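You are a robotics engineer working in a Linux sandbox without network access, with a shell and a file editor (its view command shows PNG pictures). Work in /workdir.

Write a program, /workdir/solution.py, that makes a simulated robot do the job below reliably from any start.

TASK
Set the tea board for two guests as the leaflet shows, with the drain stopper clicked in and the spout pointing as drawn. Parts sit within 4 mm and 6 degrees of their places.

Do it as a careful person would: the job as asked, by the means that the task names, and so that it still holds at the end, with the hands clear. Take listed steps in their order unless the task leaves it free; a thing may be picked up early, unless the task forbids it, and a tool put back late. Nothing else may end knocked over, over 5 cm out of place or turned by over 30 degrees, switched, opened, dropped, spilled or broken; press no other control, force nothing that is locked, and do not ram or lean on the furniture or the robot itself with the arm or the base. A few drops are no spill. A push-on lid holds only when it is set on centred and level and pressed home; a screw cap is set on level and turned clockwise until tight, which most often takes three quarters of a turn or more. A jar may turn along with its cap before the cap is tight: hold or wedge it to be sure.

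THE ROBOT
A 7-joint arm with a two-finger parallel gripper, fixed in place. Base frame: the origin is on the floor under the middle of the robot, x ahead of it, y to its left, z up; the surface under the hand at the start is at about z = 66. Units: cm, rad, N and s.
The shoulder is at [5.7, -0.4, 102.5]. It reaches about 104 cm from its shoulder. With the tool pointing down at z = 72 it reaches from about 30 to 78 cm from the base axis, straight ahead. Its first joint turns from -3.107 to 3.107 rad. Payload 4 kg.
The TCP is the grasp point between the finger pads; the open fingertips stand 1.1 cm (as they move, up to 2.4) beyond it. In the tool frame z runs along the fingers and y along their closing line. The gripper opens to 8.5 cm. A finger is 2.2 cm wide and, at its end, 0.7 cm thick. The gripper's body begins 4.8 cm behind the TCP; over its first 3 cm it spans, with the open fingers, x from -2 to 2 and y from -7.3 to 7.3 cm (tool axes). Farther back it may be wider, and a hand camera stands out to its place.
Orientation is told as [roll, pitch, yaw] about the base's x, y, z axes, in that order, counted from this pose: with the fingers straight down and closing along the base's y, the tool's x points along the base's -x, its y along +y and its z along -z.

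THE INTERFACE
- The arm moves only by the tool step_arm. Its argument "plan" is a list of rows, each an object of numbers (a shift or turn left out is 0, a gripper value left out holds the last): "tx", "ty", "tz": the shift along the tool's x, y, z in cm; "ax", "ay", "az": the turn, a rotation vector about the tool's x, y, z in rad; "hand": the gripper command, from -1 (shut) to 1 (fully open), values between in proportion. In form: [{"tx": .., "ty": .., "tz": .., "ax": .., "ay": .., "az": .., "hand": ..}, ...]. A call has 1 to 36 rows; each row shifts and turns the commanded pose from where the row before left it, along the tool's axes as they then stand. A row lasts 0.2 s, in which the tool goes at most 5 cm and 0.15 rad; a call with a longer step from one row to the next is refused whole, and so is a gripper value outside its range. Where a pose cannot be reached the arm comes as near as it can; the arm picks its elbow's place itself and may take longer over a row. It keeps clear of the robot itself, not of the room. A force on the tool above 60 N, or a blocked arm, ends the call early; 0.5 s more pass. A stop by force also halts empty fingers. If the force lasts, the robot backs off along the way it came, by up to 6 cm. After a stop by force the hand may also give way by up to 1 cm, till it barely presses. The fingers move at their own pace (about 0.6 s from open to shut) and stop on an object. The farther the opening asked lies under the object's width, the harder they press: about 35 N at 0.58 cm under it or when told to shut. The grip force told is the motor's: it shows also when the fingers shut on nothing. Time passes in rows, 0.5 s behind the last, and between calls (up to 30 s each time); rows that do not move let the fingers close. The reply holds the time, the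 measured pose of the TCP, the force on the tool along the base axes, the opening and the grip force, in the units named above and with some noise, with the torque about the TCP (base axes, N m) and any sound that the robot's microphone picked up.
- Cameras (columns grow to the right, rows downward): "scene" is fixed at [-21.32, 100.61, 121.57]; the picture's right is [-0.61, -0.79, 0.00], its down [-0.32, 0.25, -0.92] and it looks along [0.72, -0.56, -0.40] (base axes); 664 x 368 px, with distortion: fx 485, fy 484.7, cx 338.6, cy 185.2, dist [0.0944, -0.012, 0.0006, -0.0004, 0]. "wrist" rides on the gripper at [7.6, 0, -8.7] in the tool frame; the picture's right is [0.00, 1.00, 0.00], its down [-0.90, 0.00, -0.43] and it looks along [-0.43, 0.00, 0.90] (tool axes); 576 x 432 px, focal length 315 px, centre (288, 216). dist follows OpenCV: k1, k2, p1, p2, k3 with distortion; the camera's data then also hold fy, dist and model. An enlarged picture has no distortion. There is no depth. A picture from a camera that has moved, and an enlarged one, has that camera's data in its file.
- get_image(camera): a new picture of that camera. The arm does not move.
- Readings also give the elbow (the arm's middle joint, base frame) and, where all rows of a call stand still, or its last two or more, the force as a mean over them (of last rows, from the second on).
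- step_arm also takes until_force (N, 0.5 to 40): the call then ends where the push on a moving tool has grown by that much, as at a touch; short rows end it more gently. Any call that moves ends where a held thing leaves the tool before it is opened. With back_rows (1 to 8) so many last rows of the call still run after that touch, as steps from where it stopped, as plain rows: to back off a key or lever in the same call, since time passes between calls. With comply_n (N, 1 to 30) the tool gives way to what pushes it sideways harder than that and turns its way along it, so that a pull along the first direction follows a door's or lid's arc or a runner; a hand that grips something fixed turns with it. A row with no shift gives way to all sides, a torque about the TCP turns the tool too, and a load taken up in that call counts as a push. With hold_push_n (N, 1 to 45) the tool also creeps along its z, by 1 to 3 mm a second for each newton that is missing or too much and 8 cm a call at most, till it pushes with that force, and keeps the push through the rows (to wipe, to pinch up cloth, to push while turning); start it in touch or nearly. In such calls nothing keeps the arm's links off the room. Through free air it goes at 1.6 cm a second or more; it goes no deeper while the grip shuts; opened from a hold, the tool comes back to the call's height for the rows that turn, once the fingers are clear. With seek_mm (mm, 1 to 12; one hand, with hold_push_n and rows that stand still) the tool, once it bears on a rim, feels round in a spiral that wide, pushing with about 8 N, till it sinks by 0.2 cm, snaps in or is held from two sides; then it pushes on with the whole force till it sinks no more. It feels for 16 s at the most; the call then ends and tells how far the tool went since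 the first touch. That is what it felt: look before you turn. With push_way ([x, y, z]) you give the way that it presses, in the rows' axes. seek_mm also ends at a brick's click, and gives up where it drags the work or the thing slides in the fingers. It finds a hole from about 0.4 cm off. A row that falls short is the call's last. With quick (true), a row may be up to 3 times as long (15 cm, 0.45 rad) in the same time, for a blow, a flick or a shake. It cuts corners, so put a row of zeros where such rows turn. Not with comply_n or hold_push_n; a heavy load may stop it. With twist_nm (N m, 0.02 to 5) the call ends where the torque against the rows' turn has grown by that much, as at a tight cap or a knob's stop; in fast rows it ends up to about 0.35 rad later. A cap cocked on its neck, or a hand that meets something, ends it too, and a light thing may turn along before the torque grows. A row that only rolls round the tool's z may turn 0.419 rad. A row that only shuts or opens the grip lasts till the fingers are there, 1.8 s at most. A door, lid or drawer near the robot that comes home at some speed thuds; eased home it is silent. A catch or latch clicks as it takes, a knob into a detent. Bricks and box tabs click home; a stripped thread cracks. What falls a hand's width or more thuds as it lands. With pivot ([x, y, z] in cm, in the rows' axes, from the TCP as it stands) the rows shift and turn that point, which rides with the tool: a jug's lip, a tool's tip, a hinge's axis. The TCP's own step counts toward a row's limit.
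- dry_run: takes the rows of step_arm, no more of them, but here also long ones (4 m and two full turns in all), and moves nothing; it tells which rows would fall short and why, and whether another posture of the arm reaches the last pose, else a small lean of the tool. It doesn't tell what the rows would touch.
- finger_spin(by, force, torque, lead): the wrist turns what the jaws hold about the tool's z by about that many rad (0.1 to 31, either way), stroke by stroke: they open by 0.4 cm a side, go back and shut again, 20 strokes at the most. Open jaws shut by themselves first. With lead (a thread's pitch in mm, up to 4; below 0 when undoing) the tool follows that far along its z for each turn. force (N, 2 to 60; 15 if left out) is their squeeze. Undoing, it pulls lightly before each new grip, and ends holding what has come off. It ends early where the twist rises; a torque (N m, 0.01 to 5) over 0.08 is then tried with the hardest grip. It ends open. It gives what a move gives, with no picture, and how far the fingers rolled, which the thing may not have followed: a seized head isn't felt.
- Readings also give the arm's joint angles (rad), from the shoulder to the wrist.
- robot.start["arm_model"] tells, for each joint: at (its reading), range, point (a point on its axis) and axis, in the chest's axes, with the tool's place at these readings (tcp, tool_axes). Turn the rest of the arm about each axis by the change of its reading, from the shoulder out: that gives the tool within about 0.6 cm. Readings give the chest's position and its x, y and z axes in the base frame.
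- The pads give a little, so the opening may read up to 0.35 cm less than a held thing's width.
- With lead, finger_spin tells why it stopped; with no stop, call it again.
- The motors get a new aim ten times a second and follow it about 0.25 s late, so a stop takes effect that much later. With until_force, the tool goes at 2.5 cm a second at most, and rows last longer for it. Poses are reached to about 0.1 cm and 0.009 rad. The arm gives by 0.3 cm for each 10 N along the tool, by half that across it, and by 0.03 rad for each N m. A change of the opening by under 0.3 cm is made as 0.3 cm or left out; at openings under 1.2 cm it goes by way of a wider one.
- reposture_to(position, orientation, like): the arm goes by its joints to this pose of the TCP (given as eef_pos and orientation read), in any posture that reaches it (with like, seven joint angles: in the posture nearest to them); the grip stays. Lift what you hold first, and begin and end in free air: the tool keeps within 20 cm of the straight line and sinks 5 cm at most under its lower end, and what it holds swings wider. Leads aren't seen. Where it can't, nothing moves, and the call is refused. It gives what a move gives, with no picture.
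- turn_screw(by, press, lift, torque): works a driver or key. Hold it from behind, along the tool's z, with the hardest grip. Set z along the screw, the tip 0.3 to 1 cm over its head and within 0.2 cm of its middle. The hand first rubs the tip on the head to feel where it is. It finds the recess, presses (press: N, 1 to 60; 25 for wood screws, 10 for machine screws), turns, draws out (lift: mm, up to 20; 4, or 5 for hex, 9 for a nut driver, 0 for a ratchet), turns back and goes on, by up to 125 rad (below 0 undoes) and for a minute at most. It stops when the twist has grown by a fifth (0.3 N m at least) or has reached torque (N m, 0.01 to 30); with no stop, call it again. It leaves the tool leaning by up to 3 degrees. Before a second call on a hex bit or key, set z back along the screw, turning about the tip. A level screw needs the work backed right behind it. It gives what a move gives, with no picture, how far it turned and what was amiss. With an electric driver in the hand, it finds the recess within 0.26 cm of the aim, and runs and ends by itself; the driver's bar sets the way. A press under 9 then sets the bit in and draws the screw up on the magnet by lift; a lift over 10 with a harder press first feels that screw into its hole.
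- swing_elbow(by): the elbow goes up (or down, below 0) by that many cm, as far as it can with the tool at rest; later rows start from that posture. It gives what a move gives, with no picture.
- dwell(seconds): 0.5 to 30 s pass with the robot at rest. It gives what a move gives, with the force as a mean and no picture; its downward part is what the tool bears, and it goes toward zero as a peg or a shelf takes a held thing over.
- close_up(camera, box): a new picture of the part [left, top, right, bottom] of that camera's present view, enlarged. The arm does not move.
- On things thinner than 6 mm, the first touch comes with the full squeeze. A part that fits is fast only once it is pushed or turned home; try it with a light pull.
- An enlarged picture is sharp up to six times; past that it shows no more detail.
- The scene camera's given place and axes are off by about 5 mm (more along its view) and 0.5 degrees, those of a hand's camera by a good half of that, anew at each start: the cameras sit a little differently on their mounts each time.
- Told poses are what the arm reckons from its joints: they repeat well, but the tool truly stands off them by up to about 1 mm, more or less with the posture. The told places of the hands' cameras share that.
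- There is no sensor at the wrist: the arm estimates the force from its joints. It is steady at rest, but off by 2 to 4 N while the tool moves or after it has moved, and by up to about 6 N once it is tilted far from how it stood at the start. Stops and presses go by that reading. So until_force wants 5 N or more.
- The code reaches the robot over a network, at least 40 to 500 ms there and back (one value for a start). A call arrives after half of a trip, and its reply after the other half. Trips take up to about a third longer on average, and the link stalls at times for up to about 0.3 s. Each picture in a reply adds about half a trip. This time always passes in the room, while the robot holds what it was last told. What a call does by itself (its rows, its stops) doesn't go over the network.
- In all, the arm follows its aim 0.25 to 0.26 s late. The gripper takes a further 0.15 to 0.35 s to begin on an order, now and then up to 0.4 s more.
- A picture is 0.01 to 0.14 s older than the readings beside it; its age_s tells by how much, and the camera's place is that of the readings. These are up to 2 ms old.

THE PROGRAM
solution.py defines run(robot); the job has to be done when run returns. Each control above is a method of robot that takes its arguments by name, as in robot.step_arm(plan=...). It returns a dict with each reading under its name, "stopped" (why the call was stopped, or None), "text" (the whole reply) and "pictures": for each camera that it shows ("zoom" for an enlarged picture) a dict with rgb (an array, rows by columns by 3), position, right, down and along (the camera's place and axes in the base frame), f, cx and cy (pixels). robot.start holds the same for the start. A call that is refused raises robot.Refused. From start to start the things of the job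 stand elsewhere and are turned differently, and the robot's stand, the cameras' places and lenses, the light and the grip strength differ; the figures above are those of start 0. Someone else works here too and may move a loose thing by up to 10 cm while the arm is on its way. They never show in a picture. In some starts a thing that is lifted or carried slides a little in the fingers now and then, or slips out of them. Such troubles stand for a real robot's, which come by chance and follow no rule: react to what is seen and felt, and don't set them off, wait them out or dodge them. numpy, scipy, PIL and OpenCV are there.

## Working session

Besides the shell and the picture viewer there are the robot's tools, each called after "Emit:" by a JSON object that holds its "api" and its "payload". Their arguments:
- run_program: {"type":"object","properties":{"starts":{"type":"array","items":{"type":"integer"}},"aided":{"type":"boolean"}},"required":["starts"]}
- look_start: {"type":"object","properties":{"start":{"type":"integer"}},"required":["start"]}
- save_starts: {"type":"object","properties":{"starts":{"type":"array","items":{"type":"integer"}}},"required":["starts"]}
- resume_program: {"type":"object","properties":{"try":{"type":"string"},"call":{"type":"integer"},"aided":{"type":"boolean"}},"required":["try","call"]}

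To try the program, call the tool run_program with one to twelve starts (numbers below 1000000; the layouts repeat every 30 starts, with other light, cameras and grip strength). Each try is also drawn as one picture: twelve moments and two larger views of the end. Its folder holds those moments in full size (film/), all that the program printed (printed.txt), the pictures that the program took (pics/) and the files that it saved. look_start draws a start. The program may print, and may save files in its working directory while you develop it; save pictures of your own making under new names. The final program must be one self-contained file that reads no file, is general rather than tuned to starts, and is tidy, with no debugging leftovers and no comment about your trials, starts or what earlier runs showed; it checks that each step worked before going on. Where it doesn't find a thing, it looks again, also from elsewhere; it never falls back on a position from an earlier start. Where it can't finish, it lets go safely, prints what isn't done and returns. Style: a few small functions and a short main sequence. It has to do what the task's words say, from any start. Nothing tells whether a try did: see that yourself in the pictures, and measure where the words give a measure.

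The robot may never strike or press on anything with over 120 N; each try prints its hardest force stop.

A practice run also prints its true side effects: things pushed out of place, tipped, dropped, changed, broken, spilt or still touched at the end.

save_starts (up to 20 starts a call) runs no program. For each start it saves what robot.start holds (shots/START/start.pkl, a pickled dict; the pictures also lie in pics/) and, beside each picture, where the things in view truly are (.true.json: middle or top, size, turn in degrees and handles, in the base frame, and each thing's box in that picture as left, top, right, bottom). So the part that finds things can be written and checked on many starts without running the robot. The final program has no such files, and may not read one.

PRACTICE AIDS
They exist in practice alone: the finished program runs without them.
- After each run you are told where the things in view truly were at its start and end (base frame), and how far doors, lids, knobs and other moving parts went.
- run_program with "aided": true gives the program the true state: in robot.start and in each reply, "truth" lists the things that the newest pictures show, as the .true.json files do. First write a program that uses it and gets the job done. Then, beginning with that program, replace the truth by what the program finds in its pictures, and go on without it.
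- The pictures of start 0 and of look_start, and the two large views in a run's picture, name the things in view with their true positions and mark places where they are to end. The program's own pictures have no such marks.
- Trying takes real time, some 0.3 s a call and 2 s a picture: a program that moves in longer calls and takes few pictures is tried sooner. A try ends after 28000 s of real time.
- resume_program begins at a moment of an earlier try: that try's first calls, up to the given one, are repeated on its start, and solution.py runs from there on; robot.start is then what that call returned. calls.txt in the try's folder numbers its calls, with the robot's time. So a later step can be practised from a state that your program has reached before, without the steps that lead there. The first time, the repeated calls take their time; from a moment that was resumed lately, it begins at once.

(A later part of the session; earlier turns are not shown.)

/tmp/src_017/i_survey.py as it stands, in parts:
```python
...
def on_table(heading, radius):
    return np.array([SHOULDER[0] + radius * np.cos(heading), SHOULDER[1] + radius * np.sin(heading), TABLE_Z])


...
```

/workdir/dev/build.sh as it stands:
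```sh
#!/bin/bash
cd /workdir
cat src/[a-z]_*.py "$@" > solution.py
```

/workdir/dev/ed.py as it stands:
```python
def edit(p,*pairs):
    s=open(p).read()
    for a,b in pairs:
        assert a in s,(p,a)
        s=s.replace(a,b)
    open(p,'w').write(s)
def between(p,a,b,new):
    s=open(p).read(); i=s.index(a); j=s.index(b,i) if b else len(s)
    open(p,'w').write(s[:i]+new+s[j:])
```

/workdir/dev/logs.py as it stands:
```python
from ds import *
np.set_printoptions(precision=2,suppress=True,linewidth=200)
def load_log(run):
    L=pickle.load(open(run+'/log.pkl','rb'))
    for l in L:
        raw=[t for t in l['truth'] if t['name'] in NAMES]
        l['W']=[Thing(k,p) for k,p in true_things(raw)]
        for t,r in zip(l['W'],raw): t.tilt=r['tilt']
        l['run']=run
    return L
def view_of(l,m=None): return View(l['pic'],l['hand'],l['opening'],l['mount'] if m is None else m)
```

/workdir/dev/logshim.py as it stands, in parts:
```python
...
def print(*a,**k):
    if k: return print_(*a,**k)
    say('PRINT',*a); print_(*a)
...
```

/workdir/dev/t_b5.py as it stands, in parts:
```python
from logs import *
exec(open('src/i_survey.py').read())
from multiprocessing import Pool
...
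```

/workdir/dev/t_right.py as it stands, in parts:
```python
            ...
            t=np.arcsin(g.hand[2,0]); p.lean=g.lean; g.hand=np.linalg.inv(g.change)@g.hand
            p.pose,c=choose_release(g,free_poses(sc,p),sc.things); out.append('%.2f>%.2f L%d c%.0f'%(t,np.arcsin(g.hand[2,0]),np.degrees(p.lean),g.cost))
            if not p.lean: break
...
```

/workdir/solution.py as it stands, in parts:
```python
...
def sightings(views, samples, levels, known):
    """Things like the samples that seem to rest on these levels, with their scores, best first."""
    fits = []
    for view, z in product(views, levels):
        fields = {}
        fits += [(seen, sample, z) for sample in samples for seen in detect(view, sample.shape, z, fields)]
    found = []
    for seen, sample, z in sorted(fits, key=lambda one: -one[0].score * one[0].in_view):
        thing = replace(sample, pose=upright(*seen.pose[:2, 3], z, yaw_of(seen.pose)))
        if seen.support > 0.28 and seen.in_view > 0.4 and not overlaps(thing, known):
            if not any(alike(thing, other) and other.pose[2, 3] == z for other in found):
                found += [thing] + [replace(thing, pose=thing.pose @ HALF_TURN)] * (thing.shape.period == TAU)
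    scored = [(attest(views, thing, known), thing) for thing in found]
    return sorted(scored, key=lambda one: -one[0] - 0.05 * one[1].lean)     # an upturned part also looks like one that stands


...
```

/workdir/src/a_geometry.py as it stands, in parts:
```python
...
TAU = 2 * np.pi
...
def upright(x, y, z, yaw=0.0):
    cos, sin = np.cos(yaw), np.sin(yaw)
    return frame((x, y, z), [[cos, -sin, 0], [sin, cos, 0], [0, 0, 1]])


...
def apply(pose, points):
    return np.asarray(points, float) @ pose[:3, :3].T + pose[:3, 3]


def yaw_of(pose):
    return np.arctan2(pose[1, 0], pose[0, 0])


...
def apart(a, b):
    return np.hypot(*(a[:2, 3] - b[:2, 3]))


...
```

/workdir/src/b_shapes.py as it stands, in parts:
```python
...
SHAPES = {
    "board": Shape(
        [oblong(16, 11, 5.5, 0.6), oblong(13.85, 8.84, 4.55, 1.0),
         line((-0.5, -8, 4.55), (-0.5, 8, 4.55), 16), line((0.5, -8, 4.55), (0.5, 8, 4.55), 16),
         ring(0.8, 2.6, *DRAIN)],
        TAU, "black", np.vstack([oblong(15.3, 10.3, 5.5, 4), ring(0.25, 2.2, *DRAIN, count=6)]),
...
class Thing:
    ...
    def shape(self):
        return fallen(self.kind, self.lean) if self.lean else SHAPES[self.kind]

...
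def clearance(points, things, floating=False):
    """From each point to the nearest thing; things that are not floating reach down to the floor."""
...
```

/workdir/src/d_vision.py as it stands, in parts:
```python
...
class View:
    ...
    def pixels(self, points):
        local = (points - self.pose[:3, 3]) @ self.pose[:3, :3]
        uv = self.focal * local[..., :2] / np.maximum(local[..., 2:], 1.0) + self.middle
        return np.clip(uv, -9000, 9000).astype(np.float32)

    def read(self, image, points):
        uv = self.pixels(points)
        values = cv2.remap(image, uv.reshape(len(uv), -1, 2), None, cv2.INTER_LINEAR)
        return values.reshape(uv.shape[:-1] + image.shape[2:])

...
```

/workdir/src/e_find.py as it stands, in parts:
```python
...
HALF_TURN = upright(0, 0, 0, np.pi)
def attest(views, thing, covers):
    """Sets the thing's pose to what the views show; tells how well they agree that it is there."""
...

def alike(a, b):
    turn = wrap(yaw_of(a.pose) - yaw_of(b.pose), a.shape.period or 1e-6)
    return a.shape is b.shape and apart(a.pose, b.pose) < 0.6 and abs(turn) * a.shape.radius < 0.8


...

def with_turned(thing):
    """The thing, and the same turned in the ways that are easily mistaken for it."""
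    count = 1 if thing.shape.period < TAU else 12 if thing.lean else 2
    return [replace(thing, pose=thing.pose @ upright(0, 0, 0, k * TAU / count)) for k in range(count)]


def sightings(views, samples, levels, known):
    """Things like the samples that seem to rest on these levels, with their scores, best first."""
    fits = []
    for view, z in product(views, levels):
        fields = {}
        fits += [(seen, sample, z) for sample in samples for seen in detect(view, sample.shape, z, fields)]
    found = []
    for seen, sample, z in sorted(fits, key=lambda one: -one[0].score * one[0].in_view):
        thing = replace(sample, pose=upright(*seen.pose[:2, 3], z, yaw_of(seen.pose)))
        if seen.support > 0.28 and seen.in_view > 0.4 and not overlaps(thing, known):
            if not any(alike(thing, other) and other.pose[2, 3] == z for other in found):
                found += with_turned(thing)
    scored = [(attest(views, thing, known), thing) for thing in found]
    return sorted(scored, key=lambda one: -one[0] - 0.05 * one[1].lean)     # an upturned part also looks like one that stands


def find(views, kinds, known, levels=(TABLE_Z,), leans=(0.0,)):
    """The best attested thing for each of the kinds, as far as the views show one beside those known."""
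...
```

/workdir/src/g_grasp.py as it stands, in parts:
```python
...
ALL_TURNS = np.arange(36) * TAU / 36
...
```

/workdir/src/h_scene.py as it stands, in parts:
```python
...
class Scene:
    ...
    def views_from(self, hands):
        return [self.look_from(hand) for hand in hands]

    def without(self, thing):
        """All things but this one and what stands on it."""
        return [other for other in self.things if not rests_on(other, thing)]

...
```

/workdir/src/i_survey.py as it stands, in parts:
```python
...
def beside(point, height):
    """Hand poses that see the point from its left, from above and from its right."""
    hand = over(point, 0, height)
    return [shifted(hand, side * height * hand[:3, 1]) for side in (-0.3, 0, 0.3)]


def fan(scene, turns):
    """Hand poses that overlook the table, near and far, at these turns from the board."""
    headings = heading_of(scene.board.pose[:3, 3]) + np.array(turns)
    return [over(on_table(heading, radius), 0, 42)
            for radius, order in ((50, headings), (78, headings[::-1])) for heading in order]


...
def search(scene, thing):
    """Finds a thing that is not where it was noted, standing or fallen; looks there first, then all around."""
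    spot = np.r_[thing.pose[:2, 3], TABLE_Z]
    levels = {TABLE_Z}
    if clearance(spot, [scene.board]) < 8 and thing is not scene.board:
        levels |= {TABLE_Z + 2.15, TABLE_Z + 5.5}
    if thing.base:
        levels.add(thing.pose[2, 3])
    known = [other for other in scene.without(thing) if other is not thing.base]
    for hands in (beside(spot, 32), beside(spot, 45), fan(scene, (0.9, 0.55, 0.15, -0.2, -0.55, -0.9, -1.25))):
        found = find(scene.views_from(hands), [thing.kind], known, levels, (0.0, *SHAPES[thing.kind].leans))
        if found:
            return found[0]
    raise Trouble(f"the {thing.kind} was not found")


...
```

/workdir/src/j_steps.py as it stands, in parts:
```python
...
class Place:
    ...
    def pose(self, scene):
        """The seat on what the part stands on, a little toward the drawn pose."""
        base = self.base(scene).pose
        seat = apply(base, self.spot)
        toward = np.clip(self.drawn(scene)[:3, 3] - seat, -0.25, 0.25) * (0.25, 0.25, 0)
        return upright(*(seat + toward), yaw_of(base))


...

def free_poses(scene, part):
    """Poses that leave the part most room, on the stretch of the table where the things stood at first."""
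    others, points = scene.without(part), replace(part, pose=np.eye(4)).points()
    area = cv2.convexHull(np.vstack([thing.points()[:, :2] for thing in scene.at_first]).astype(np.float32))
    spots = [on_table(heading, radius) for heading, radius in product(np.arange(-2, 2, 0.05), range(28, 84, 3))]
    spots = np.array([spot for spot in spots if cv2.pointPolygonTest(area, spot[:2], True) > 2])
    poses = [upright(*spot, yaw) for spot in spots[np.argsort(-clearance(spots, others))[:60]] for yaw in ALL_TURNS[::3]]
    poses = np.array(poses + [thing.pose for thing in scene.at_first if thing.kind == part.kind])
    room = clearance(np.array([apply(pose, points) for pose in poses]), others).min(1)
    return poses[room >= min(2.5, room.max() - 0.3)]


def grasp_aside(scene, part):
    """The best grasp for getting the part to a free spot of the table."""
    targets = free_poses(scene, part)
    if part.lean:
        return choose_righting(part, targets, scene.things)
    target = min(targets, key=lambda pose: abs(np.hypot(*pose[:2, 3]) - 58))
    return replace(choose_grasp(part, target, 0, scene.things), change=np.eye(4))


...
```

```bash
cd /workdir && export OMP_NUM_THREADS=1 && python - <<'EOF'
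import sys; sys.path.insert(0,'dev')
from ed import *
between('src/e_find.py','def with_turned(thing):','def sightings(views','')
edit('src/e_find.py',
("found += with_turned(thing)","found += [thing] + [replace(thing, pose=thing.pose @ HALF_TURN)] * (thing.shape.period == TAU)"),
("""    scored = [(attest(views, thing, known), thing) for thing in found]
    return sorted(scored, key=lambda one: -one[0] - 0.05 * one[1].lean)     # an upturned part also looks like one that stands
""","    return ranked(views, found, known)\n"),
("def alike(a, b):",'''def ranked(views, things, covers):
    """The things with their scores, best first; a lean counts a little, as an upturned part looks like one that stands."""
    scored = [(attest(views, thing, covers), thing) for thing in things]
    return sorted(scored, key=lambda one: -one[0] - 0.05 * one[1].lean)


def attitudes(thing):
    """The part at its place in each way that it can stand or lie there."""
    things = [replace(thing, lean=lean) for lean in (0.0, *SHAPES[thing.kind].leans)]
    return [replace(one, pose=one.pose @ upright(0, 0, 0, turn))
            for one in things for turn in np.arange(0, one.shape.period or 0.1, TAU / 12)]


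def alike(a, b):'''))
EOF
cat > dev/t_att.py <<'EOF'
from logs import *
for run in sys.argv[1:]:
    L=load_log(run); seen=set()
    for l in L:
        if l['held'] or l['tag'] not in ('look_from',): continue
        v=None
        for w in l['W']:
            if not SHAPES[w.kind].leans or (w.tilt<20 and (w.pose[2,3]>67 or w.kind=='tall cup')): continue
            v=v or view_of(l); d=np.linalg.norm(v.pose[:3,3]-w.pose[:3,3]); key=(w.kind,round(w.pose[0,3]),round(w.pose[1,3]),w.tilt//10)
            if d>26 or np.linalg.norm(v.pixels(w.pose[None,:3,3])[0]-(288,230))>90 or key in seen: continue
            seen.add(key); known=[x for x in l['W'] if x.tilt<20 and x is not w and apart(x.pose,w.pose)<15]
            R=ranked([v],attitudes(Thing(w.kind,upright(*w.pose[:2,3],66 if w.pose[2,3]<67 else w.pose[2,3],0.3))),known); o={}
            for s,t in R: o.setdefault(t.lean,'%.2f L%d y%d'%(s,np.degrees(t.lean),np.degrees(yaw_of(t.pose))))
            print(run[5:],l['n'],w.kind,'t%d'%w.tilt,'OK ' if abs(np.degrees(R[0][1].lean)-w.tilt)<10 else 'BAD',' | '.join(o.values()))
EOF
python dev/t_att.py runs/024_start6[014] runs/022_start4* | cut -c1-150
```

```text
024_start60 32 stopper t0 OK  0.92 L0 y17 | 0.64 L44 y-77 | 0.46 L90 y-42 | 0.32 L180 y17
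024_start60 51 stopper t0 OK  0.91 L0 y17 | 0.69 L44 y-71 | 0.50 L90 y-103 | 0.26 L180 y17
024_start60 244 sieve t0 OK  0.92 L0 y17 | 0.56 L50 y134 | 0.37 L180 y17 | 0.34 L90 y-72
024_start61 32 stopper t0 OK  0.92 L0 y17 | 0.55 L44 y-66 | 0.50 L90 y-60 | 0.39 L180 y17
024_start61 51 stopper t44 OK  0.71 L44 y-69 | 0.54 L90 y-40 | 0.61 L0 y17 | 0.33 L180 y17
024_start61 72 stopper t0 OK  0.86 L0 y17 | 0.61 L44 y-133 | 0.45 L90 y-163 | 0.29 L180 y17
024_start61 224 sieve t0 OK  0.84 L0 y17 | 0.53 L50 y-129 | 0.38 L90 y-76 | 0.22 L180 y17
024_start61 243 sieve t0 OK  0.82 L0 y17 | 0.50 L50 y-130 | 0.28 L180 y17 | 0.34 L90 y-101
024_start61 371 tall cup t89 OK  0.75 L88 y151 | 0.09 L0 y17
024_start61 371 tall cup t89 OK  0.77 L88 y173 | 0.14 L0 y17
024_start64 32 stopper t0 OK  0.84 L0 y17 | 0.54 L90 y-94 | 0.54 L44 y-89 | 0.36 L180 y17
024_start64 51 stopper t44 OK  0.56 L44 y102 | 0.43 L90 y51 | 0.43 L0 y17 | 0.11 L180 y17
022_start40 32 stopper t0 OK  0.92 L0 y17 | 0.62 L44 y-33 | 0.55 L90 y-33 | 0.40 L180 y17
022_start40 165 sieve t0 OK  0.83 L0 y17 | 0.50 L50 y-98 | 0.24 L180 y17 | 0.27 L90 y-126
022_start41 32 stopper t0 OK  0.90 L0 y17 | 0.59 L90 y-92 | 0.63 L44 y-92 | 0.39 L180 y17
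022_start41 182 sieve t0 OK  0.80 L0 y17 | 0.53 L50 y-101 | 0.34 L180 y17 | 0.39 L90 y-130
022_start42 32 stopper t0 OK  0.85 L0 y17 | 0.60 L44 y-17 | 0.43 L90 y-35 | 0.23 L180 y17
022_start42 197 sieve t0 OK  0.78 L0 y17 | 0.42 L50 y-130 | 0.27 L180 y17 | 0.28 L90 y17
022_start42 349 tall cup t88 OK  0.84 L88 y-131 | 0.15 L0 y17
022_start43 32 stopper t0 OK  0.90 L0 y17 | 0.64 L44 y-87 | 0.49 L90 y-70 | 0.24 L180 y17
022_start43 177 sieve t0 OK  0.82 L0 y17 | 0.40 L50 y13 | 0.31 L90 y-100 | 0.19 L180 y17
022_start44 32 stopper t0 OK  0.93 L0 y17 | 0.68 L44 y-45 | 0.52 L90 y-68 | 0.25 L180 y17
022_start44 164 sieve t0 OK  0.85 L0 y17 | 0.60 L50 y-99 | 0.43 L180 y17 | 0.39 L90 y-81
022_start45 32 stopper t0 OK  0.92 L0 y17 | 0.66 L90 y-75 | 0.58 L44 y-78 | 0.39 L180 y17
022_start45 50 stopper t44 OK  0.85 L44 y22 | 0.48 L90 y-48 | 0.44 L0 y17 | 0.28 L180 y17
022_start45 91 stopper t90 OK  0.69 L90 y-3 | 0.65 L44 y-139 | 0.34 L180 y17 | 0.42 L0 y17
022_start46 32 stopper t0 OK  0.91 L0 y17 | 0.59 L44 y-41 | 0.46 L90 y-48 | 0.29 L180 y17
022_start46 183 sieve t0 OK  0.81 L0 y17 | 0.47 L50 y-48 | 0.42 L90 y-99 | 0.32 L180 y17
022_start47 32 stopper t0 OK  0.86 L0 y17 | 0.70 L44 y-79 | 0.47 L90 y-83 | 0.35 L180 y17
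022_start47 184 sieve t0 OK  0.74 L0 y17 | 0.53 L50 y-135 | 0.36 L180 y17 | 0.29 L90 y73
022_start48 32 stopper t0 OK  0.95 L0 y17 | 0.57 L44 y104 | 0.47 L90 y21 | 0.30 L180 y17
022_start48 163 sieve t0 OK  0.81 L0 y17 | 0.55 L50 y-76 | 0.36 L180 y17 | 0.35 L90 y-159
022_start49 32 stopper t0 OK  0.91 L0 y17 | 0.62 L44 y-34 | 0.55 L90 y-16 | 0.37 L180 y17
```

```bash
cd /workdir && export OMP_NUM_THREADS=1 && python - <<'EOF'
import sys; sys.path.insert(0,'dev')
from ed import *
edit('src/i_survey.py',
("""    for hands in (beside(spot, 32), beside(spot, 45), fan(scene, (0.9, 0.55, 0.15, -0.2, -0.55, -0.9, -1.25))):
        found = find(scene.views_from(hands), [thing.kind], known, levels, (0.0, *SHAPES[thing.kind].leans))
        if found:
            return found[0]
""","""    leans = SHAPES[thing.kind].leans
    for hands in (beside(spot, 32), beside(spot, 45), fan(scene, (0.9, 0.55, 0.15, -0.2, -0.55, -0.9, -1.25))):
        for found in find(scene.views_from(hands), [thing.kind], known, levels, (0.0, *leans)):
            if not leans:
                return found
            score, found = ranked(scene.views_from(beside(found.pose[:3, 3], 22)), attitudes(found), known)[0]
            if score > found.shape.least - 0.1:
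                return found
"""))
between('src/j_steps.py','def free_poses','def grasp_aside','''def free_poses(scene, part):
    """Poses that leave the part room, in easy reach, on the stretch of the table where the things stood at first."""
    others, points = scene.without(part), replace(part, pose=np.eye(4)).points()
    area = cv2.convexHull(np.vstack([thing.points()[:, :2] for thing in scene.at_first]).astype(np.float32))
    spots = [on_table(heading, radius) for heading, radius in product(np.arange(-2, 2, 0.05), range(28, 84, 3))]
    spots = np.array([spot for spot in spots if cv2.pointPolygonTest(area, spot[:2], True) > 2])
    worth = np.minimum(clearance(spots, others) - part.shape.radius, 5) - abs(np.hypot(*spots.T[:2]) - 56) / 8
    poses = [upright(*spot, yaw) for spot in spots[np.argsort(-worth)[:40]] for yaw in ALL_TURNS[::3]]
    poses = np.array(poses + [thing.pose for thing in scene.at_first if thing.kind == part.kind])
    room = clearance(np.array([apply(pose, points) for pose in poses]), others).min(1)
    return poses[room >= min(2.5, room.max() - 0.3)]


''')
s=open('dev/t_right.py').read().replace("out.append('%.2f>%.2f L%d c%.0f'%(t,np.arcsin(g.hand[2,0]),np.degrees(p.lean),g.cost))","out.append('%.2f>%.2f L%d c%.0f r%d room%.0f'%(t,np.arcsin(g.hand[2,0]),np.degrees(p.lean),g.cost,np.hypot(*p.pose[:2,3]),clearance(p.points(),sc.things[:-1]).min()))")
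open('dev/t_right.py','w').write(s)
EOF
python dev/t_right.py 8 | cut -c1-170
```

```text
020_start30 stopper 44 0.8s -0.30>0.47 L0 c1 r87 room4
020_start30 stopper 90 4.1s 0.45>-0.35 L44 c24 r66 room3 | -0.30>0.47 L0 c1 r87 room4
020_start30 stopper 180 6.6s -0.60>0.97 L90 c51 r66 room3 | -0.60>0.97 L0 c8 r66 room3
020_start30 pitcher 83 4.3s 0.00>0.00 L83 c38 r66 room8 | -0.79>0.67 L0 c3 r81 room16
020_start30 sieve 180 7.8s -0.60>0.97 L90 c44 r67 room9 | -0.60>0.97 L0 c4 r72 room18
020_start30 tall cup 88 0.6s 0.79>-0.76 L0 c5 r51 room15
020_start31 stopper 44 1.1s -0.45>0.32 L0 c1 r84 room8
020_start31 stopper 90 3.8s 0.30>-0.50 L44 c27 r69 room5 | -0.45>0.32 L0 c1 r84 room8
020_start31 stopper 180 3.1s -0.70>0.87 L90 c48 r69 room3 | -0.60>0.97 L0 c4 r87 room8
020_start31 pitcher 83 0.7s 0.70>-0.76 L0 c4 r51 room3
020_start31 sieve 180 6.3s -0.60>0.97 L90 c44 r66 room7 | -0.60>0.97 L0 c4 r69 room8
020_start31 tall cup 88 7.2s 0.00>-0.00 L88 c40 r60 room21 | 0.79>-0.76 L0 c4 r48 room17
020_start32 stopper 44 0.7s NONE r57 room 0.0
020_start32 stopper 90 4.2s 0.00>0.80 L44 c25 r70 room3 | -0.45>0.32 L0 c1 r85 room6
020_start32 stopper 180 6.2s -0.70>0.87 L90 c45 r70 room3 | -0.60>0.97 L0 c4 r87 room7
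020_start32 pitcher 83 0.8s -0.60>0.86 L0 c4 r75 room8
020_start32 sieve 180 3.0s -0.60>0.97 L90 c44 r63 room16 | -0.60>0.97 L0 c4 r66 room7
020_start32 tall cup 88 0.5s -0.60>0.95 L0 c5 r60 room20
020_start33 stopper 44 3.0s -0.30>-0.30 L44 c28 r60 room3 | -0.45>0.32 L0 c1 r84 room4
020_start33 stopper 90 0.7s NONE r44 room 0.5
020_start33 stopper 180 16.4s -0.15>-0.15 L180 c86 r60 room3 | 0.88>-0.69 L90 c50 r45 room5 | -0.45>0.35 L44 c26 r60 room3 | -0.30>0.47 L0 c2 r84 room4
020_start33 pitcher 83 0.8s -0.60>0.86 L0 c5 r79 room10
020_start33 sieve 180 6.2s -0.60>0.97 L90 c44 r66 room10 | -0.60>0.97 L0 c4 r69 room16
020_start33 tall cup 88 4.3s 0.00>0.00 L88 c40 r60 room26 | -0.60>0.95 L0 c4 r60 room14
020_start34 stopper 44 0.8s -0.30>0.47 L0 c3 r85 room4
020_start34 stopper 90 2.6s 0.15>-0.65 L44 c27 r45 room3 | -0.45>0.32 L0 c2 r82 room7
020_start34 stopper 180 5.0s -0.70>0.87 L90 c50 r69 room3 | -0.60>0.97 L0 c4 r87 room6
020_start34 pitcher 83 0.9s -0.79>0.67 L0 c5 r81 room5
020_start34 sieve 180 6.2s -0.60>0.97 L90 c44 r66 room7 | -0.60>0.97 L0 c4 r69 room16
020_start34 tall cup 88 2.3s 0.15>0.15 L88 c40 r60 room15 | -0.60>0.95 L0 c4 r60 room19
020_start35 stopper 44 0.4s NONE r44 room 0.1
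020_start35 stopper 90 0.7s -0.70>0.87 L0 c9 r84 room5
020_start35 stopper 180 5.8s -0.60>0.97 L90 c51 r64 room5 | -0.45>0.35 L44 c24 r63 room3 | -0.45>0.32 L0 c1 r85 room4
020_start35 pitcher 83 2.7s -0.30>-0.30 L83 c43 r63 room8 | -0.60>0.86 L0 c4 r76 room6
020_start35 sieve 180 5.0s -0.60>0.97 L90 c44 r63 room10 | -0.60>0.97 L0 c4 r69 room6
020_start35 tall cup 88 4.4s 0.00>0.00 L88 c40 r60 room16 | -0.60>0.95 L0 c4 r60 room15
020_start36 stopper 44 1.0s -0.45>0.32 L0 c1 r82 room4
020_start36 stopper 90 4.1s -0.45>0.35 L44 c22 r48 room6 | -0.45>0.32 L0 c1 r82 room4
020_start36 stopper 180 3.6s -0.60>0.97 L90 c47 r48 room6 | -0.70>0.87 L0 c4 r72 room3
020_start36 pitcher 83 0.8s -0.79>0.67 L0 c4 r82 room5
020_start36 sieve 180 7.3s -0.60>0.97 L90 c44 r66 room7 | -0.60>0.97 L0 c4 r72 room7
020_start36 tall cup 88 2.8s 0.00>0.00 L88 c40 r60 room15 | -0.60>0.95 L0 c4 r60 room19
020_start37 stopper 44 0.8s 0.30>-0.47 L0 c3 r57 room4
020_start37 stopper 90 3.1s 0.30>-0.50 L44 c25 r57 room4 | -0.45>0.32 L0 c1 r79 room4
020_start37 stopper 180 5.0s -0.60>0.97 L90 c50 r60 room3 | -0.60>0.97 L0 c4 r76 room5
020_start37 pitcher 83 2.5s 0.15>0.15 L83 c38 r57 room5 | -0.60>0.86 L0 c3 r75 room10
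020_start37 sieve 180 6.3s -0.60>0.97 L90 c44 r66 room7 | -0.60>0.97 L0 c4 r69 room8
020_start37 tall cup 88 0.7s -0.60>0.95 L0 c4 r60 room19
[(('pitcher', 1.5, 1), 5), (('pitcher', 1.5, 2), 3), (('sieve', 3.1, 2), 8), (('stopper', 0.8, 'fail'), 2), (('stopper', 0.8, 1), 5), (('stopper', 0.8, 2), 1), (('stopper
```

```bash
cd /workdir && dev/build.sh dev/logshim.py dev/tipshim.py && python -c "import ast;ast.parse(open('solution.py').read())"
```

```text
(no output)
```

Emit:
{"api": "run_program", "payload": {"starts": [64,62,67], "aided": true}}

```text
start 64: the program ran to its end; ended at 913 s after 524 calls; force stops 0; side effects: none; picture: runs/025_start64/film.png
truly, at the start (base frame, cm): draining tea board middle [55.5, 42.0, 68.7], turned -90.0 degrees; bamboo grate middle [63.2, 70.9, 67.4], turned -163.0 degrees; twin coaster middle [61.2, 16.9, 66.6], turned -81.0 degrees; tall aroma cup middle [40.5, 61.7, 68.6], turned 166.0 degrees; wide tasting cup middle [74.8, 44.5, 67.5], turned 165.0 degrees; bamboo grate middle [74.9, -1.9, 67.4], turned -78.0 degrees; twin coaster middle [71.9, 18.0, 66.6], turned -51.0 degrees; tall aroma cup middle [38.0, 41.8, 68.6], turned -55.0 degrees; wide tasting cup middle [38.4, 30.0, 67.5], turned 172.0 degrees; clay teapot middle [51.5, 16.7, 68.5], turned -85.0 degrees; clay teapot lid middle [42.4, 18.1, 67.4], turned -93.0 degrees; sharing pitcher middle [59.3, 6.5, 69.3], turned -90.0 degrees; leaf sieve middle [50.8, 6.3, 67.3], turned -84.0 degrees; clay tortoise middle [57.9, -2.4, 67.3], turned -51.0 degrees; drain stopper middle [43.5, 8.3, 66.9], turned -35.0 degrees
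truly, at the end (base frame, cm): draining tea board middle [55.5, 42.0, 68.7], turned -90.0 degrees; bamboo grate middle [55.4, 34.6, 71.9], turned -90.0 degrees; twin coaster middle [50.0, 34.7, 72.1], turned -90.0 degrees; tall aroma cup middle [50.0, 52.0, 75.0], turned 134.0 degrees; wide tasting cup middle [50.0, 32.0, 73.9], turned 139.0 degrees; bamboo grate middle [55.4, 49.4, 71.9], turned -90.0 degrees; twin coaster middle [49.9, 49.3, 72.1], turned 90.0 degrees; tall aroma cup middle [41.5, 44.0, 67.6], turned -41.0 degrees; wide tasting cup middle [50.0, 46.6, 73.9], turned -166.0 degrees; clay teapot middle [60.6, 49.6, 74.0], turned -90.0 degrees; clay teapot lid middle [60.7, 49.5, 77.2], turned 46.0 degrees; sharing pitcher middle [61.0, 37.9, 74.8], turned -60.0 degrees; leaf sieve middle [61.0, 37.9, 77.8], turned 35.0 degrees; clay tortoise middle [60.4, 30.7, 72.7], turned -90.0 degrees
the stopper was tipped
the teapot slipped out of the fingers
the pitcher was tipped
the sieve was tipped
the coaster slipped out of the fingers
the tall cup was tipped
the tall cup was tipped
the tall cup cannot be gripped where it stands
the tall cup cannot be gripped where it stands
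the tall cup cannot be gripped where it stands
the tall cup cannot be gripped where it stands
the tall cup cannot be gripped where it stands
the tall cup cannot be gripped where it stands
the tall cup cannot be gripped where it stands
the tall cup could not be set in its place
not done: tall cup

start 62: the program ran to its end; ended at 715 s after 439 calls; force stops 0; side effects: none; picture: runs/025_start62/film.png
truly, at the start (base frame, cm): draining tea board middle [55.5, 32.0, 68.7], turned -90.0 degrees; bamboo grate middle [54.5, 61.3, 67.4], turned -53.0 degrees; twin coaster middle [59.8, 8.3, 66.6], turned -93.0 degrees; tall aroma cup middle [40.7, 21.4, 68.6], turned -55.0 degrees; wide tasting cup middle [39.6, 28.5, 67.5], turned 160.0 degrees; bamboo grate middle [74.6, -14.8, 67.4], turned -94.0 degrees; twin coaster middle [73.9, 6.7, 66.6], turned -178.0 degrees; tall aroma cup middle [39.3, 37.5, 68.6], turned 78.0 degrees; wide tasting cup middle [38.9, 13.7, 67.5], turned 132.0 degrees; clay teapot middle [50.9, 8.3, 68.5], turned -82.0 degrees; clay teapot lid middle [42.1, 4.1, 67.4], turned -123.0 degrees; sharing pitcher middle [55.2, -3.8, 69.3], turned -84.0 degrees; leaf sieve middle [45.7, -4.7, 67.3], turned -165.0 degrees; clay tortoise middle [54.2, -13.5, 67.3], turned -92.0 degrees; drain stopper middle [62.1, -0.2, 66.9], turned 84.0 degrees
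truly, at the end (base frame, cm): draining tea board middle [55.5, 32.0, 68.7], turned -90.0 degrees; bamboo grate middle [55.4, 24.7, 71.9], turned -90.0 degrees; twin coaster middle [59.8, 8.3, 66.6], turned -93.0 degrees; tall aroma cup middle [40.7, 21.4, 68.6], turned -55.0 degrees; wide tasting cup middle [39.6, 28.5, 67.5], turned 160.0 degrees; bamboo grate middle [55.5, 39.4, 71.9], turned -90.0 degrees; twin coaster middle [73.1, -0.1, 66.6], turned 180.0 degrees; tall aroma cup middle [39.3, 37.5, 68.6], turned 78.0 degrees; wide tasting cup middle [38.9, 13.7, 67.5], turned 132.0 degrees; clay teapot middle [60.7, 39.6, 74.0], turned -90.0 degrees; clay teapot lid middle [60.7, 39.5, 77.2], turned 177.0 degrees; sharing pitcher middle [61.0, 28.0, 74.8], turned -54.0 degrees; leaf sieve middle [61.1, 28.0, 77.8], turned -130.0 degrees; clay tortoise middle [60.4, 20.7, 72.7], turned -90.0 degrees; leaflet middle [87.4, 41.8, 79.3], turned -82.0 degrees
the stopper was tipped
the pitcher was tipped
the sieve was tipped
the hand did not get where it was sent
the hand did not get where it was sent
the hand did not get where it was sent
the hand did not get where it was sent
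the hand did not get where it was sent
the hand did not get where it was sent
the hand did not get where it was sent
the coaster could not be set in its place
not done: coaster, coaster, wide cup, wide cup, tall cup, tall cup

start 67: the program ran to its end; ended at 1051 s after 501 calls; force stops 0; side effects: none; picture: runs/025_start67/film.png
truly, at the start (base frame, cm): draining tea board middle [55.5, 42.0, 68.7], turned -90.0 degrees; bamboo grate middle [61.0, 73.1, 67.4], turned 105.0 degrees; twin coaster middle [61.6, 17.4, 66.6], turned -96.0 degrees; tall aroma cup middle [40.5, 55.7, 68.6], turned 161.0 degrees; wide tasting cup middle [39.5, 43.3, 67.5], turned -70.0 degrees; bamboo grate middle [73.8, -2.7, 67.4], turned -91.0 degrees; twin coaster middle [75.1, 24.6, 66.6], turned 154.0 degrees; tall aroma cup middle [42.0, 72.3, 68.6], turned 62.0 degrees; wide tasting cup middle [37.5, 27.6, 67.5], turned -76.0 degrees; clay teapot middle [52.5, 15.7, 68.5], turned -98.0 degrees; clay teapot lid middle [70.8, 35.6, 67.4], turned 150.0 degrees; sharing pitcher middle [74.4, 12.8, 69.3], turned 12.0 degrees; leaf sieve middle [50.0, 5.5, 67.3], turned -90.0 degrees; clay tortoise middle [55.2, -2.2, 67.3], turned 15.0 degrees; drain stopper middle [42.6, 14.6, 66.9], turned 154.0 degrees
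truly, at the end (base frame, cm): draining tea board middle [55.5, 42.0, 68.7], turned -90.0 degrees; bamboo grate middle [55.4, 34.6, 71.9], turned 90.0 degrees; twin coaster middle [50.0, 49.4, 72.1], turned -90.0 degrees; tall aroma cup middle [49.9, 52.2, 75.0], turned 170.0 degrees; wide tasting cup middle [50.0, 32.0, 73.9], turned -50.0 degrees; bamboo grate middle [55.4, 49.4, 71.9], turned -90.0 degrees; twin coaster middle [50.0, 34.7, 72.1], turned -90.0 degrees; tall aroma cup middle [50.0, 37.4, 75.0], turned 72.0 degrees; wide tasting cup middle [50.0, 46.8, 73.9], turned -65.0 degrees; clay teapot middle [60.6, 49.6, 74.0], turned -90.0 degrees; clay teapot lid middle [60.7, 49.7, 77.2], turned 170.0 degrees; sharing pitcher middle [61.1, 38.1, 74.8], turned 44.0 degrees; leaf sieve middle [61.1, 38.1, 77.8], turned -84.0 degrees; clay tortoise middle [60.5, 30.7, 72.7], turned -90.0 degrees; drain stopper middle [58.5, 34.5, 69.1], turned 162.0 degrees; leaflet middle [88.9, 54.2, 79.3], turned -79.0 degrees
the stopper was tipped
the pitcher was tipped
the sieve is not where it was
the sieve was tipped
the tall cup was tipped
the tall cup was tipped
worst 14 wide cup 0.22 stopper 0.05 stopper 0.00 stopper 0.00
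```

```bash
cd /workdir && tail -n 50 runs/025_start62/dev.txt | cut -c1-330; echo; tail -n 42 runs/025_start64/dev.txt | cut -c1-260
```

```text
 606 #360     pick_up coaster ok ['0.89/1.0', '0.90/1.0'] moved [ 0.03 -0.06  0.01] err [-0.05  0.02  0.01] yaw 0.3 true tilt 0
 617 #364 SHORT ['out of reach, approached as far as the arm can: row 25 (row 25: joint 7 at its end (1 is at the shoulder); short by 0.8 cm and 0.035 rad)'] [0.082, 1.463, -1.77, 1.112, -1.573, -1.794, 3.054]
 618 #365 SHORT ['out of reach, approached as far as the arm can: row 1 (row 1: joint 7 at its end (1 is at the shoulder); short by 1.6 cm and 0.0 rad)'] [0.084, 1.454, -1.794, 1.101, -1.569, -1.822, 3.058]
 619 #366 SHORT ['out of reach, approached as far as the arm can: row 1 (row 1: joint 7 at its end (1 is at the shoulder); short by 1.5 cm and 0.0 rad)'] [0.089, 1.442, -1.815, 1.089, -1.566, -1.845, 3.056]
 619 #367 SHORT ['out of reach, approached as far as the arm can: row 1 (row 1: joint 7 at its end (1 is at the shoulder); short by 1.2 cm and 0.0 rad)'] [0.093, 1.422, -1.817, 1.068, -1.58, -1.859, 3.058]
 620 #368 SHORT ['out of reach, approached as far as the arm can: row 1 (row 1: joint 7 at its end (1 is at the shoulder); short by 1.7 cm and 0.0 rad)'] [0.096, 1.415, -1.841, 1.063, -1.573, -1.881, 3.061]
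 621 #369 SHORT ['out of reach, approached as far as the arm can: row 1 (row 1: joint 7 at its end (1 is at the shoulder); short by 1.3 cm and 0.017 rad)'] [0.096, 1.396, -1.845, 1.042, -1.587, -1.895, 3.06]
 622 #370 SHORT ['out of reach, approached as far as the arm can: row 1 (row 1: joint 6, 7 at its end (1 is at the shoulder); short by 1.1 cm and 0.0 rad)'] [0.141, 1.456, -2.058, 1.031, -1.408, -2.044, 3.058]
 623 #371 SHORT ['out of reach, approached as far as the arm can: row 2 (row 2: joint 6, 7 at its end (1 is at the shoulder); short by 2.1 cm and 0.0 rad)'] [0.145, 1.41, -2.044, 0.998, -1.445, -2.049, 3.068]
 625 #373 SHORT ['out of reach, approached as far as the arm can: row 1 (row 1: joint 6, 7 at its end (1 is at the shoulder); short by 0.8 cm and 0.035 rad)'] [0.147, 1.379, -2.019, 1.009, -1.484, -2.042, 3.053]
 625 #373 PRINT the hand did not get where it was sent
 626 #374 SHORT ['out of reach, approached as far as the arm can: row 3 (row 3: joint 6, 7 at its end (1 is at the shoulder); short by 0.9 cm and 0.0 rad)'] [0.154, 1.349, -2.021, 0.981, -1.496, -2.056, 3.063]
 632 #376     held coaster ok ['0.86/0.9', '0.86/0.9', '0.86/0.9'] moved [0.01 0.01 0.02] lean 0.3 err [-0.06 -0.02  0.09] yaw -0.5 true tilt 0 w 5.4
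 639 #380 put aside coaster [73.  0. 66.] tilt 0.00 [-0.33  1.57 -1.57  0.83 -1.57 -1.57  2.65]
 642 #383     approach coaster ok ['0.93/1.0', '0.93/1.0'] moved [0.07 0.03 0.  ] err [-0.03  0.03  0.  ] yaw 0.1 true tilt 0
 642 #383 pick coaster [73.07  0.03 66.  ] grip 0.0 tilt 0.00 cost 4.9 gap 1.8 lean 0 -> 0
 645 #386     pick_up coaster ok ['0.90/1.0', '0.90/1.0'] moved [-0.03 -0.02  0.01] err [-0.06  0.01  0.02] yaw 0.1 true tilt 0
 656 #390 SHORT ['out of reach, approached as far as the arm can: row 25 (row 25: joint 7 at its end (1 is at the shoulder); short by 1.6 cm and 0.052 rad)'] [0.073, 1.47, -1.787, 1.096, -1.56, -1.808, 3.054]
 656 #391 SHORT ['out of reach, approached as far as the arm can: row 1 (row 1: joint 7 at its end (1 is at the shoulder); short by 1.7 cm and 0.0 rad)'] [0.073, 1.45, -1.791, 1.084, -1.574, -1.82, 3.061]
 657 #392 SHORT ['out of reach, approached as far as the arm can: row 1 (row 1: joint 7 at its end (1 is at the shoulder); short by 1.5 cm and 0.0 rad)'] [0.077, 1.44, -1.812, 1.075, -1.571, -1.843, 3.056]
 658 #393 SHORT ['out of reach, approached as far as the arm can: row 1 (row 1: joint 7 at its end (1 is at the shoulder); short by 1.2 cm and 0.0 rad)'] [0.079, 1.422, -1.815, 1.063, -1.581, -1.855, 3.061]
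 659 #394 SHORT ['out of reach, approached as far as the arm can: row 1 (row 1: joint 7 at its end (1 is at the shoulder); short by 1.8 cm and 0.0 rad)'] [0.084, 1.419, -1.845, 1.042, -1.574, -1.881, 3.065]
 659 #395 SHORT ['out of reach, approached as far as the arm can: row 1 (row 1: joint 7 at its end (1 is at the shoulder); short by 1.3 cm and 0.017 rad)'] [0.082, 1.4, -1.848, 1.031, -1.585, -1.892, 3.063]
 661 #396 SHORT ['out of reach, approached as far as the arm can: row 2 (row 2: joint 6, 7 at its end (1 is at the shoulder); short by 2.1 cm and 0.0 rad)'] [0.133, 1.459, -2.066, 1.019, -1.398, -2.047, 3.061]
 661 #397 SHORT ['out of reach, approached as far as the arm can: row 1 (row 1: joint 6, 7 at its end (1 is at the shoulder); short by 0.8 cm and 0.0 rad)'] [0.117, 1.408, -2.005, 0.998, -1.478, -2.016, 3.06]
 662 #398 SHORT ['out of reach, approached as far as the arm can: row 1 (row 1: joint 6, 7 at its end (1 is at the shoulder); short by 1.0 cm and 0.0 rad)'] [0.134, 1.389, -2.04, 0.976, -1.459, -2.053, 3.058]
 663 #399 SHORT ['out of reach, approached as far as the arm can: row 2 (row 2: joint 6, 7 at its end (1 is at the shoulder); short by 0.9 cm and 0.035 rad)'] [0.148, 1.45, -2.072, 1.04, -1.417, -2.049, 3.058]
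 663 #399 PRINT the hand did not get where it was sent
 665 #400 SHORT ['out of reach, approached as far as the arm can: row 4 (row 4: joint 6, 7 at its end (1 is at the shoulder); short by 0.9 cm and 0.0 rad)'] [0.15, 1.395, -2.047, 1.004, -1.466, -2.053, 3.06]
 670 #402     held coaster ok ['0.85/0.9', '0.86/0.9', '0.86/0.9'] moved [ 0.01 -0.01  0.02] lean 0.3 err [-0.01  0.05  0.11] yaw 0.4 true tilt 0 w 5.4
 677 #406 put aside coaster [73.  0. 66.] tilt -0.00 [-0.33  1.59 -1.64  0.83 -1.51 -1.61  2.64]
 680 #409     approach coaster ok ['0.92/1.0', '0.92/1.0'] moved [0.05 0.05 0.01] err [-0.05  0.05  0.01] yaw -0.1 true tilt 0
 680 #409 pick coaster [73.05  0.05 66.01] grip 0.0 tilt 0.00 cost 4.9 gap 1.8 lean 0 -> 0
 683 #412     pick_up coaster ok ['0.92/1.0', '0.92/1.0'] moved [0.02 0.   0.01] err [-0.02  0.05  0.01] yaw -0.1 true tilt 0
 694 #416 SHORT ['out of reach, approached as far as the arm can: row 25 (row 25: joint 7 at its end (1 is at the shoulder); short by 1.5 cm and 0.052 rad)'] [0.073, 1.466, -1.782, 1.087, -1.569, -1.799, 3.061]
 695 #417 SHORT ['out of reach, approached as far as the arm can: row 1 (row 1: joint 7 at its end (1 is at the shoulder); short by 1.6 cm and 0.0 rad)'] [0.079, 1.452, -1.798, 1.072, -1.573, -1.82, 3.06]
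 695 #418 SHORT ['out of reach, approached as far as the arm can: row 1 (row 1: joint 7 at its end (1 is at the shoulder); short by 1.4 cm and 0.0 rad)'] [0.08, 1.438, -1.813, 1.065, -1.574, -1.841, 3.063]
 696 #419 SHORT ['out of reach, approached as far as the arm can: row 1 (row 1: joint 7 at its end (1 is at the shoulder); short by 1.2 cm and 0.0 rad)'] [0.08, 1.421, -1.817, 1.052, -1.585, -1.854, 3.061]
 697 #420 SHORT ['out of reach, approached as far as the arm can: row 1 (row 1: joint 7 at its end (1 is at the shoulder); short by 1.7 cm and 0.0 rad)'] [0.089, 1.415, -1.845, 1.038, -1.573, -1.88, 3.058]
 698 #421 SHORT ['out of reach, approached as far as the arm can: row 1 (row 1: joint 7 at its end (1 is at the shoulder); short by 1.3 cm and 0.017 rad)'] [0.087, 1.398, -1.85, 1.019, -1.587, -1.892, 3.061]
 699 #422 SHORT ['out of reach, approached as far as the arm can: row 1 (row 1: joint 6, 7 at its end (1 is at the shoulder); short by 1.1 cm and 0.0 rad)'] [0.138, 1.461, -2.077, 1.012, -1.389, -2.049, 3.056]
 700 #423 SHORT ['out of reach, approached as far as the arm can: row 1 (row 1: joint 6, 7 at its end (1 is at the shoulder); short by 0.7 cm and 0.0 rad)'] [0.127, 1.407, -2.007, 0.977, -1.475, -2.018, 3.061]
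 700 #424 SHORT ['out of reach, approached as far as the arm can: row 1 (row 1: joint 6, 7 at its end (1 is at the shoulder); short by 0.9 cm and 0.0 rad)'] [0.136, 1.389, -2.04, 0.974, -1.456, -2.049, 3.06]
 701 #425 SHORT ['out of reach, approached as far as the arm can: row 2 (row 2: joint 7 at its end (1 is at the shoulder); short by 1.7 cm and 0.052 rad)'] [0.117, 1.363, -1.909, 1.007, -1.576, -1.957, 3.056]
 701 #425 PRINT the hand did not get where it was sent
 701 #425 PRINT the coaster could not be set in its place
 702 #426 SHORT ['out of reach, approached as far as the arm can: row 2 (row 2: joint 6, 7 at its end (1 is at the shoulder); short by 0.5 cm and 0.0 rad)'] [0.148, 1.4, -2.046, 0.991, -1.459, -2.051, 3.061]
 708 #428     held coaster ok ['0.86/0.9', '0.87/0.9', '0.87/0.9'] moved [-0.01 -0.02  0.03] lean 0.1 err [-0.04  0.01  0.07] yaw 0.2 true tilt 0 w 5.4
 715 #432 put aside coaster [73.  0. 66.] tilt 0.00 [-0.33  1.59 -1.64  0.83 -1.51 -1.6   2.64]
 715 #432 PRINT not done: coaster, coaster, wide cup, wide cup, tall cup, tall cup

 730 #419     approach tall cup ok ['0.78/0.9', '0.78/0.9'] moved [ 0.02  0.02 -0.  ] err [ 0.15 -0.13 -0.  ] yaw 0.0 true tilt 0
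 730 #419 pick tall cup [40.65 61.57 66.  ] grip 0.0 tilt 0.15 cost 0.6 gap 1.8 lean 0 -> 0
 734 #422     pick_up tall cup ok ['0.69/1.0', '0.69/1.0'] moved [-0.01 -0.01 -0.  ] err [ 0.14 -0.14 -0.  ] yaw 0.0 true tilt 0
 744 #426 TIPPED tall cup lean 38 h 4.2
 747 #428 PRINT the tall cup was tipped
 749 #429 SEARCH tall cup [33.13 46.64 70.15]
 757 #436     sighted tall cup [(0.81, 36.2, 50.8, 66.0, -30, 'L88'), (0.58, 36.2, 50.9, 66.0, 149, 'L88'), (0.35, 36.0, 52.3, 66.0, -123, 'L88')]
 765 #442 FOUND [36.15 50.85 66.  ] lean 88 err [ 0.25 -0.05  0.8 ] yaw 179.3 true tilt 89
 774 #444     approach tall cup ok ['0.64/1.0', '0.64/1.0', '0.45/0.9'] moved [-0.   -0.04  0.  ] err [ 0.25 -0.09  0.8 ] yaw 179.2 true tilt 89
 774 #444 pick tall cup [36.15 50.81 66.  ] grip 0.0 tilt 0.00 cost 40.3 gap 1.8 lean 88 -> 88
 777 #447     pick_up tall cup ok ['0.76/1.0', '0.76/1.0', '0.44/1.0'] moved [-0.02  0.01  0.  ] err [ 0.23 -0.08  0.8 ] yaw 179.2 true tilt 89
 792 #453     held tall cup ok ['0.91/0.5', '0.83/0.5', '0.93/0.4'] moved [-0.02  0.05  0.05] lean 0.3 err [ 0.06 -0.04  0.8 ] yaw 179.8 true tilt 90 w 3.35
 799 #457 put aside tall cup [60.38  8.22 66.  ] tilt 0.01 [ 0.31  0.95  0.33  1.45 -0.36  0.8  -0.91]
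 799 #457 SEARCH tall cup [60.38  8.22 66.  ]
 807 #464     sighted tall cup [(0.75, 60.5, 8.2, 66.0, -150, 'L88'), (0.57, 60.5, 8.2, 66.0, 31, 'L88'), (0.41, 45.6, -6.4, 66.0, -81, 'L88')]
 815 #470 FOUND [60.51  8.19 66.  ] lean 88 err [ 0.11 -0.11  0.8 ] yaw -179.9 true tilt 89
 821 #472     approach tall cup ok ['0.76/1.0', '0.76/1.0', '0.44/1.0'] moved [-0.04 -0.    0.  ] err [ 0.07 -0.11  0.8 ] yaw 179.8 true tilt 89
 821 #472 pick tall cup [60.47  8.19 66.  ] grip 0.0 tilt -0.60 cost 3.9 gap 1.8 lean 88 -> 0
 824 #475     pick_up tall cup ok ['0.83/1.0', '0.83/1.0', '0.45/1.0'] moved [-0.02 -0.    0.  ] err [ 0.04 -0.11  0.81] yaw 179.9 true tilt 89
 841 #481     held tall cup ok ['0.84/0.7', '0.87/0.7', '0.88/0.7'] moved [ 0.01 -0.02 -0.03] lean 0.5 err [-0.03  0.05  0.06] yaw 0.0 true tilt 1 w 3.35
 848 #485 put aside tall cup [60.73  5.49 66.  ] tilt 0.96 [ 1.16  1.35  0.98  1.65 -0.02  0.57 -1.75]
 848 #485 SEARCH tall cup [60.73  5.49 66.  ]
 857 #492     sighted tall cup [(0.79, 60.9, 5.3, 66.0, 0, 'L0'), (0.39, 45.8, -3.6, 66.0, -161, 'L88'), (0.3, 45.7, -3.3, 66.0, 23, 'L88')]
 865 #498 FOUND [60.9   5.34 66.  ] lean 0 err [ 0.1  -0.06  0.  ] yaw -0.0 true tilt 0
 869 #500     approach tall cup ok ['0.79/0.9', '0.79/0.9'] moved [ 0.03  0.01 -0.  ] err [ 0.13 -0.05 -0.  ] yaw -0.0 true tilt 0
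 869 #500 pick tall cup [60.93  5.35 66.  ] grip 0.0 tilt 0.00 cost 0.5 gap 1.8 lean 0 -> 0
 872 #503     pick_up tall cup ok ['0.86/1.0', '0.86/1.0'] moved [-0.01 -0.02  0.  ] err [ 0.12 -0.08  0.  ] yaw -0.0 true tilt 0
 887 #509     held tall cup ok ['0.81/0.7', '0.81/0.7', '0.81/0.7'] moved [ 0.08 -0.13  0.04] lean 0.5 err [ 0.19 -0.05 -0.02] yaw -0.0 true tilt 0 w 3.31
 887 #509     line_up coaster ok ['0.69/0.4', '0.69/0.4'] moved [0.04 0.08 0.  ] err [ 0.18 -0.08  0.01] yaw -0.2 true tilt 0
 892 #512     touch True [ 0.11  0.03 -0.  ] [ 0.77  1.18 -0.32  0.75  0.32  1.24  0.21]
 897 #517     sits_right board ok ['0.89/0.4', '0.89/0.4'] moved [ 0.01 -0.   -0.01] err [ 0.16 -0.12 -0.  ] yaw -0.1 true tilt 0
 897 #517     sits_right tall cup ok ['0.70/0.9', '0.70/0.9'] moved [ 0.01 -0.02 -0.  ] err [ 0.21 -0.09  0.03] yaw -0.0 true tilt 0
 897 #517     sits tall cup True 0.30
 897 #517 PRINT the tall cup cannot be gripped where it stands
 899 #518 PRINT the tall cup cannot be gripped where it stands
 901 #519 PRINT the tall cup cannot be gripped where it stands
 904 #520 PRINT the tall cup cannot be gripped where it stands
 906 #521 PRINT the tall cup cannot be gripped where it stands
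 908 #522 PRINT the tall cup cannot be gripped where it stands
 910 #523 PRINT the tall cup cannot be gripped where it stands
 910 #523 PRINT the tall cup could not be set in its place
 913 #524 PRINT not done: tall cup
```

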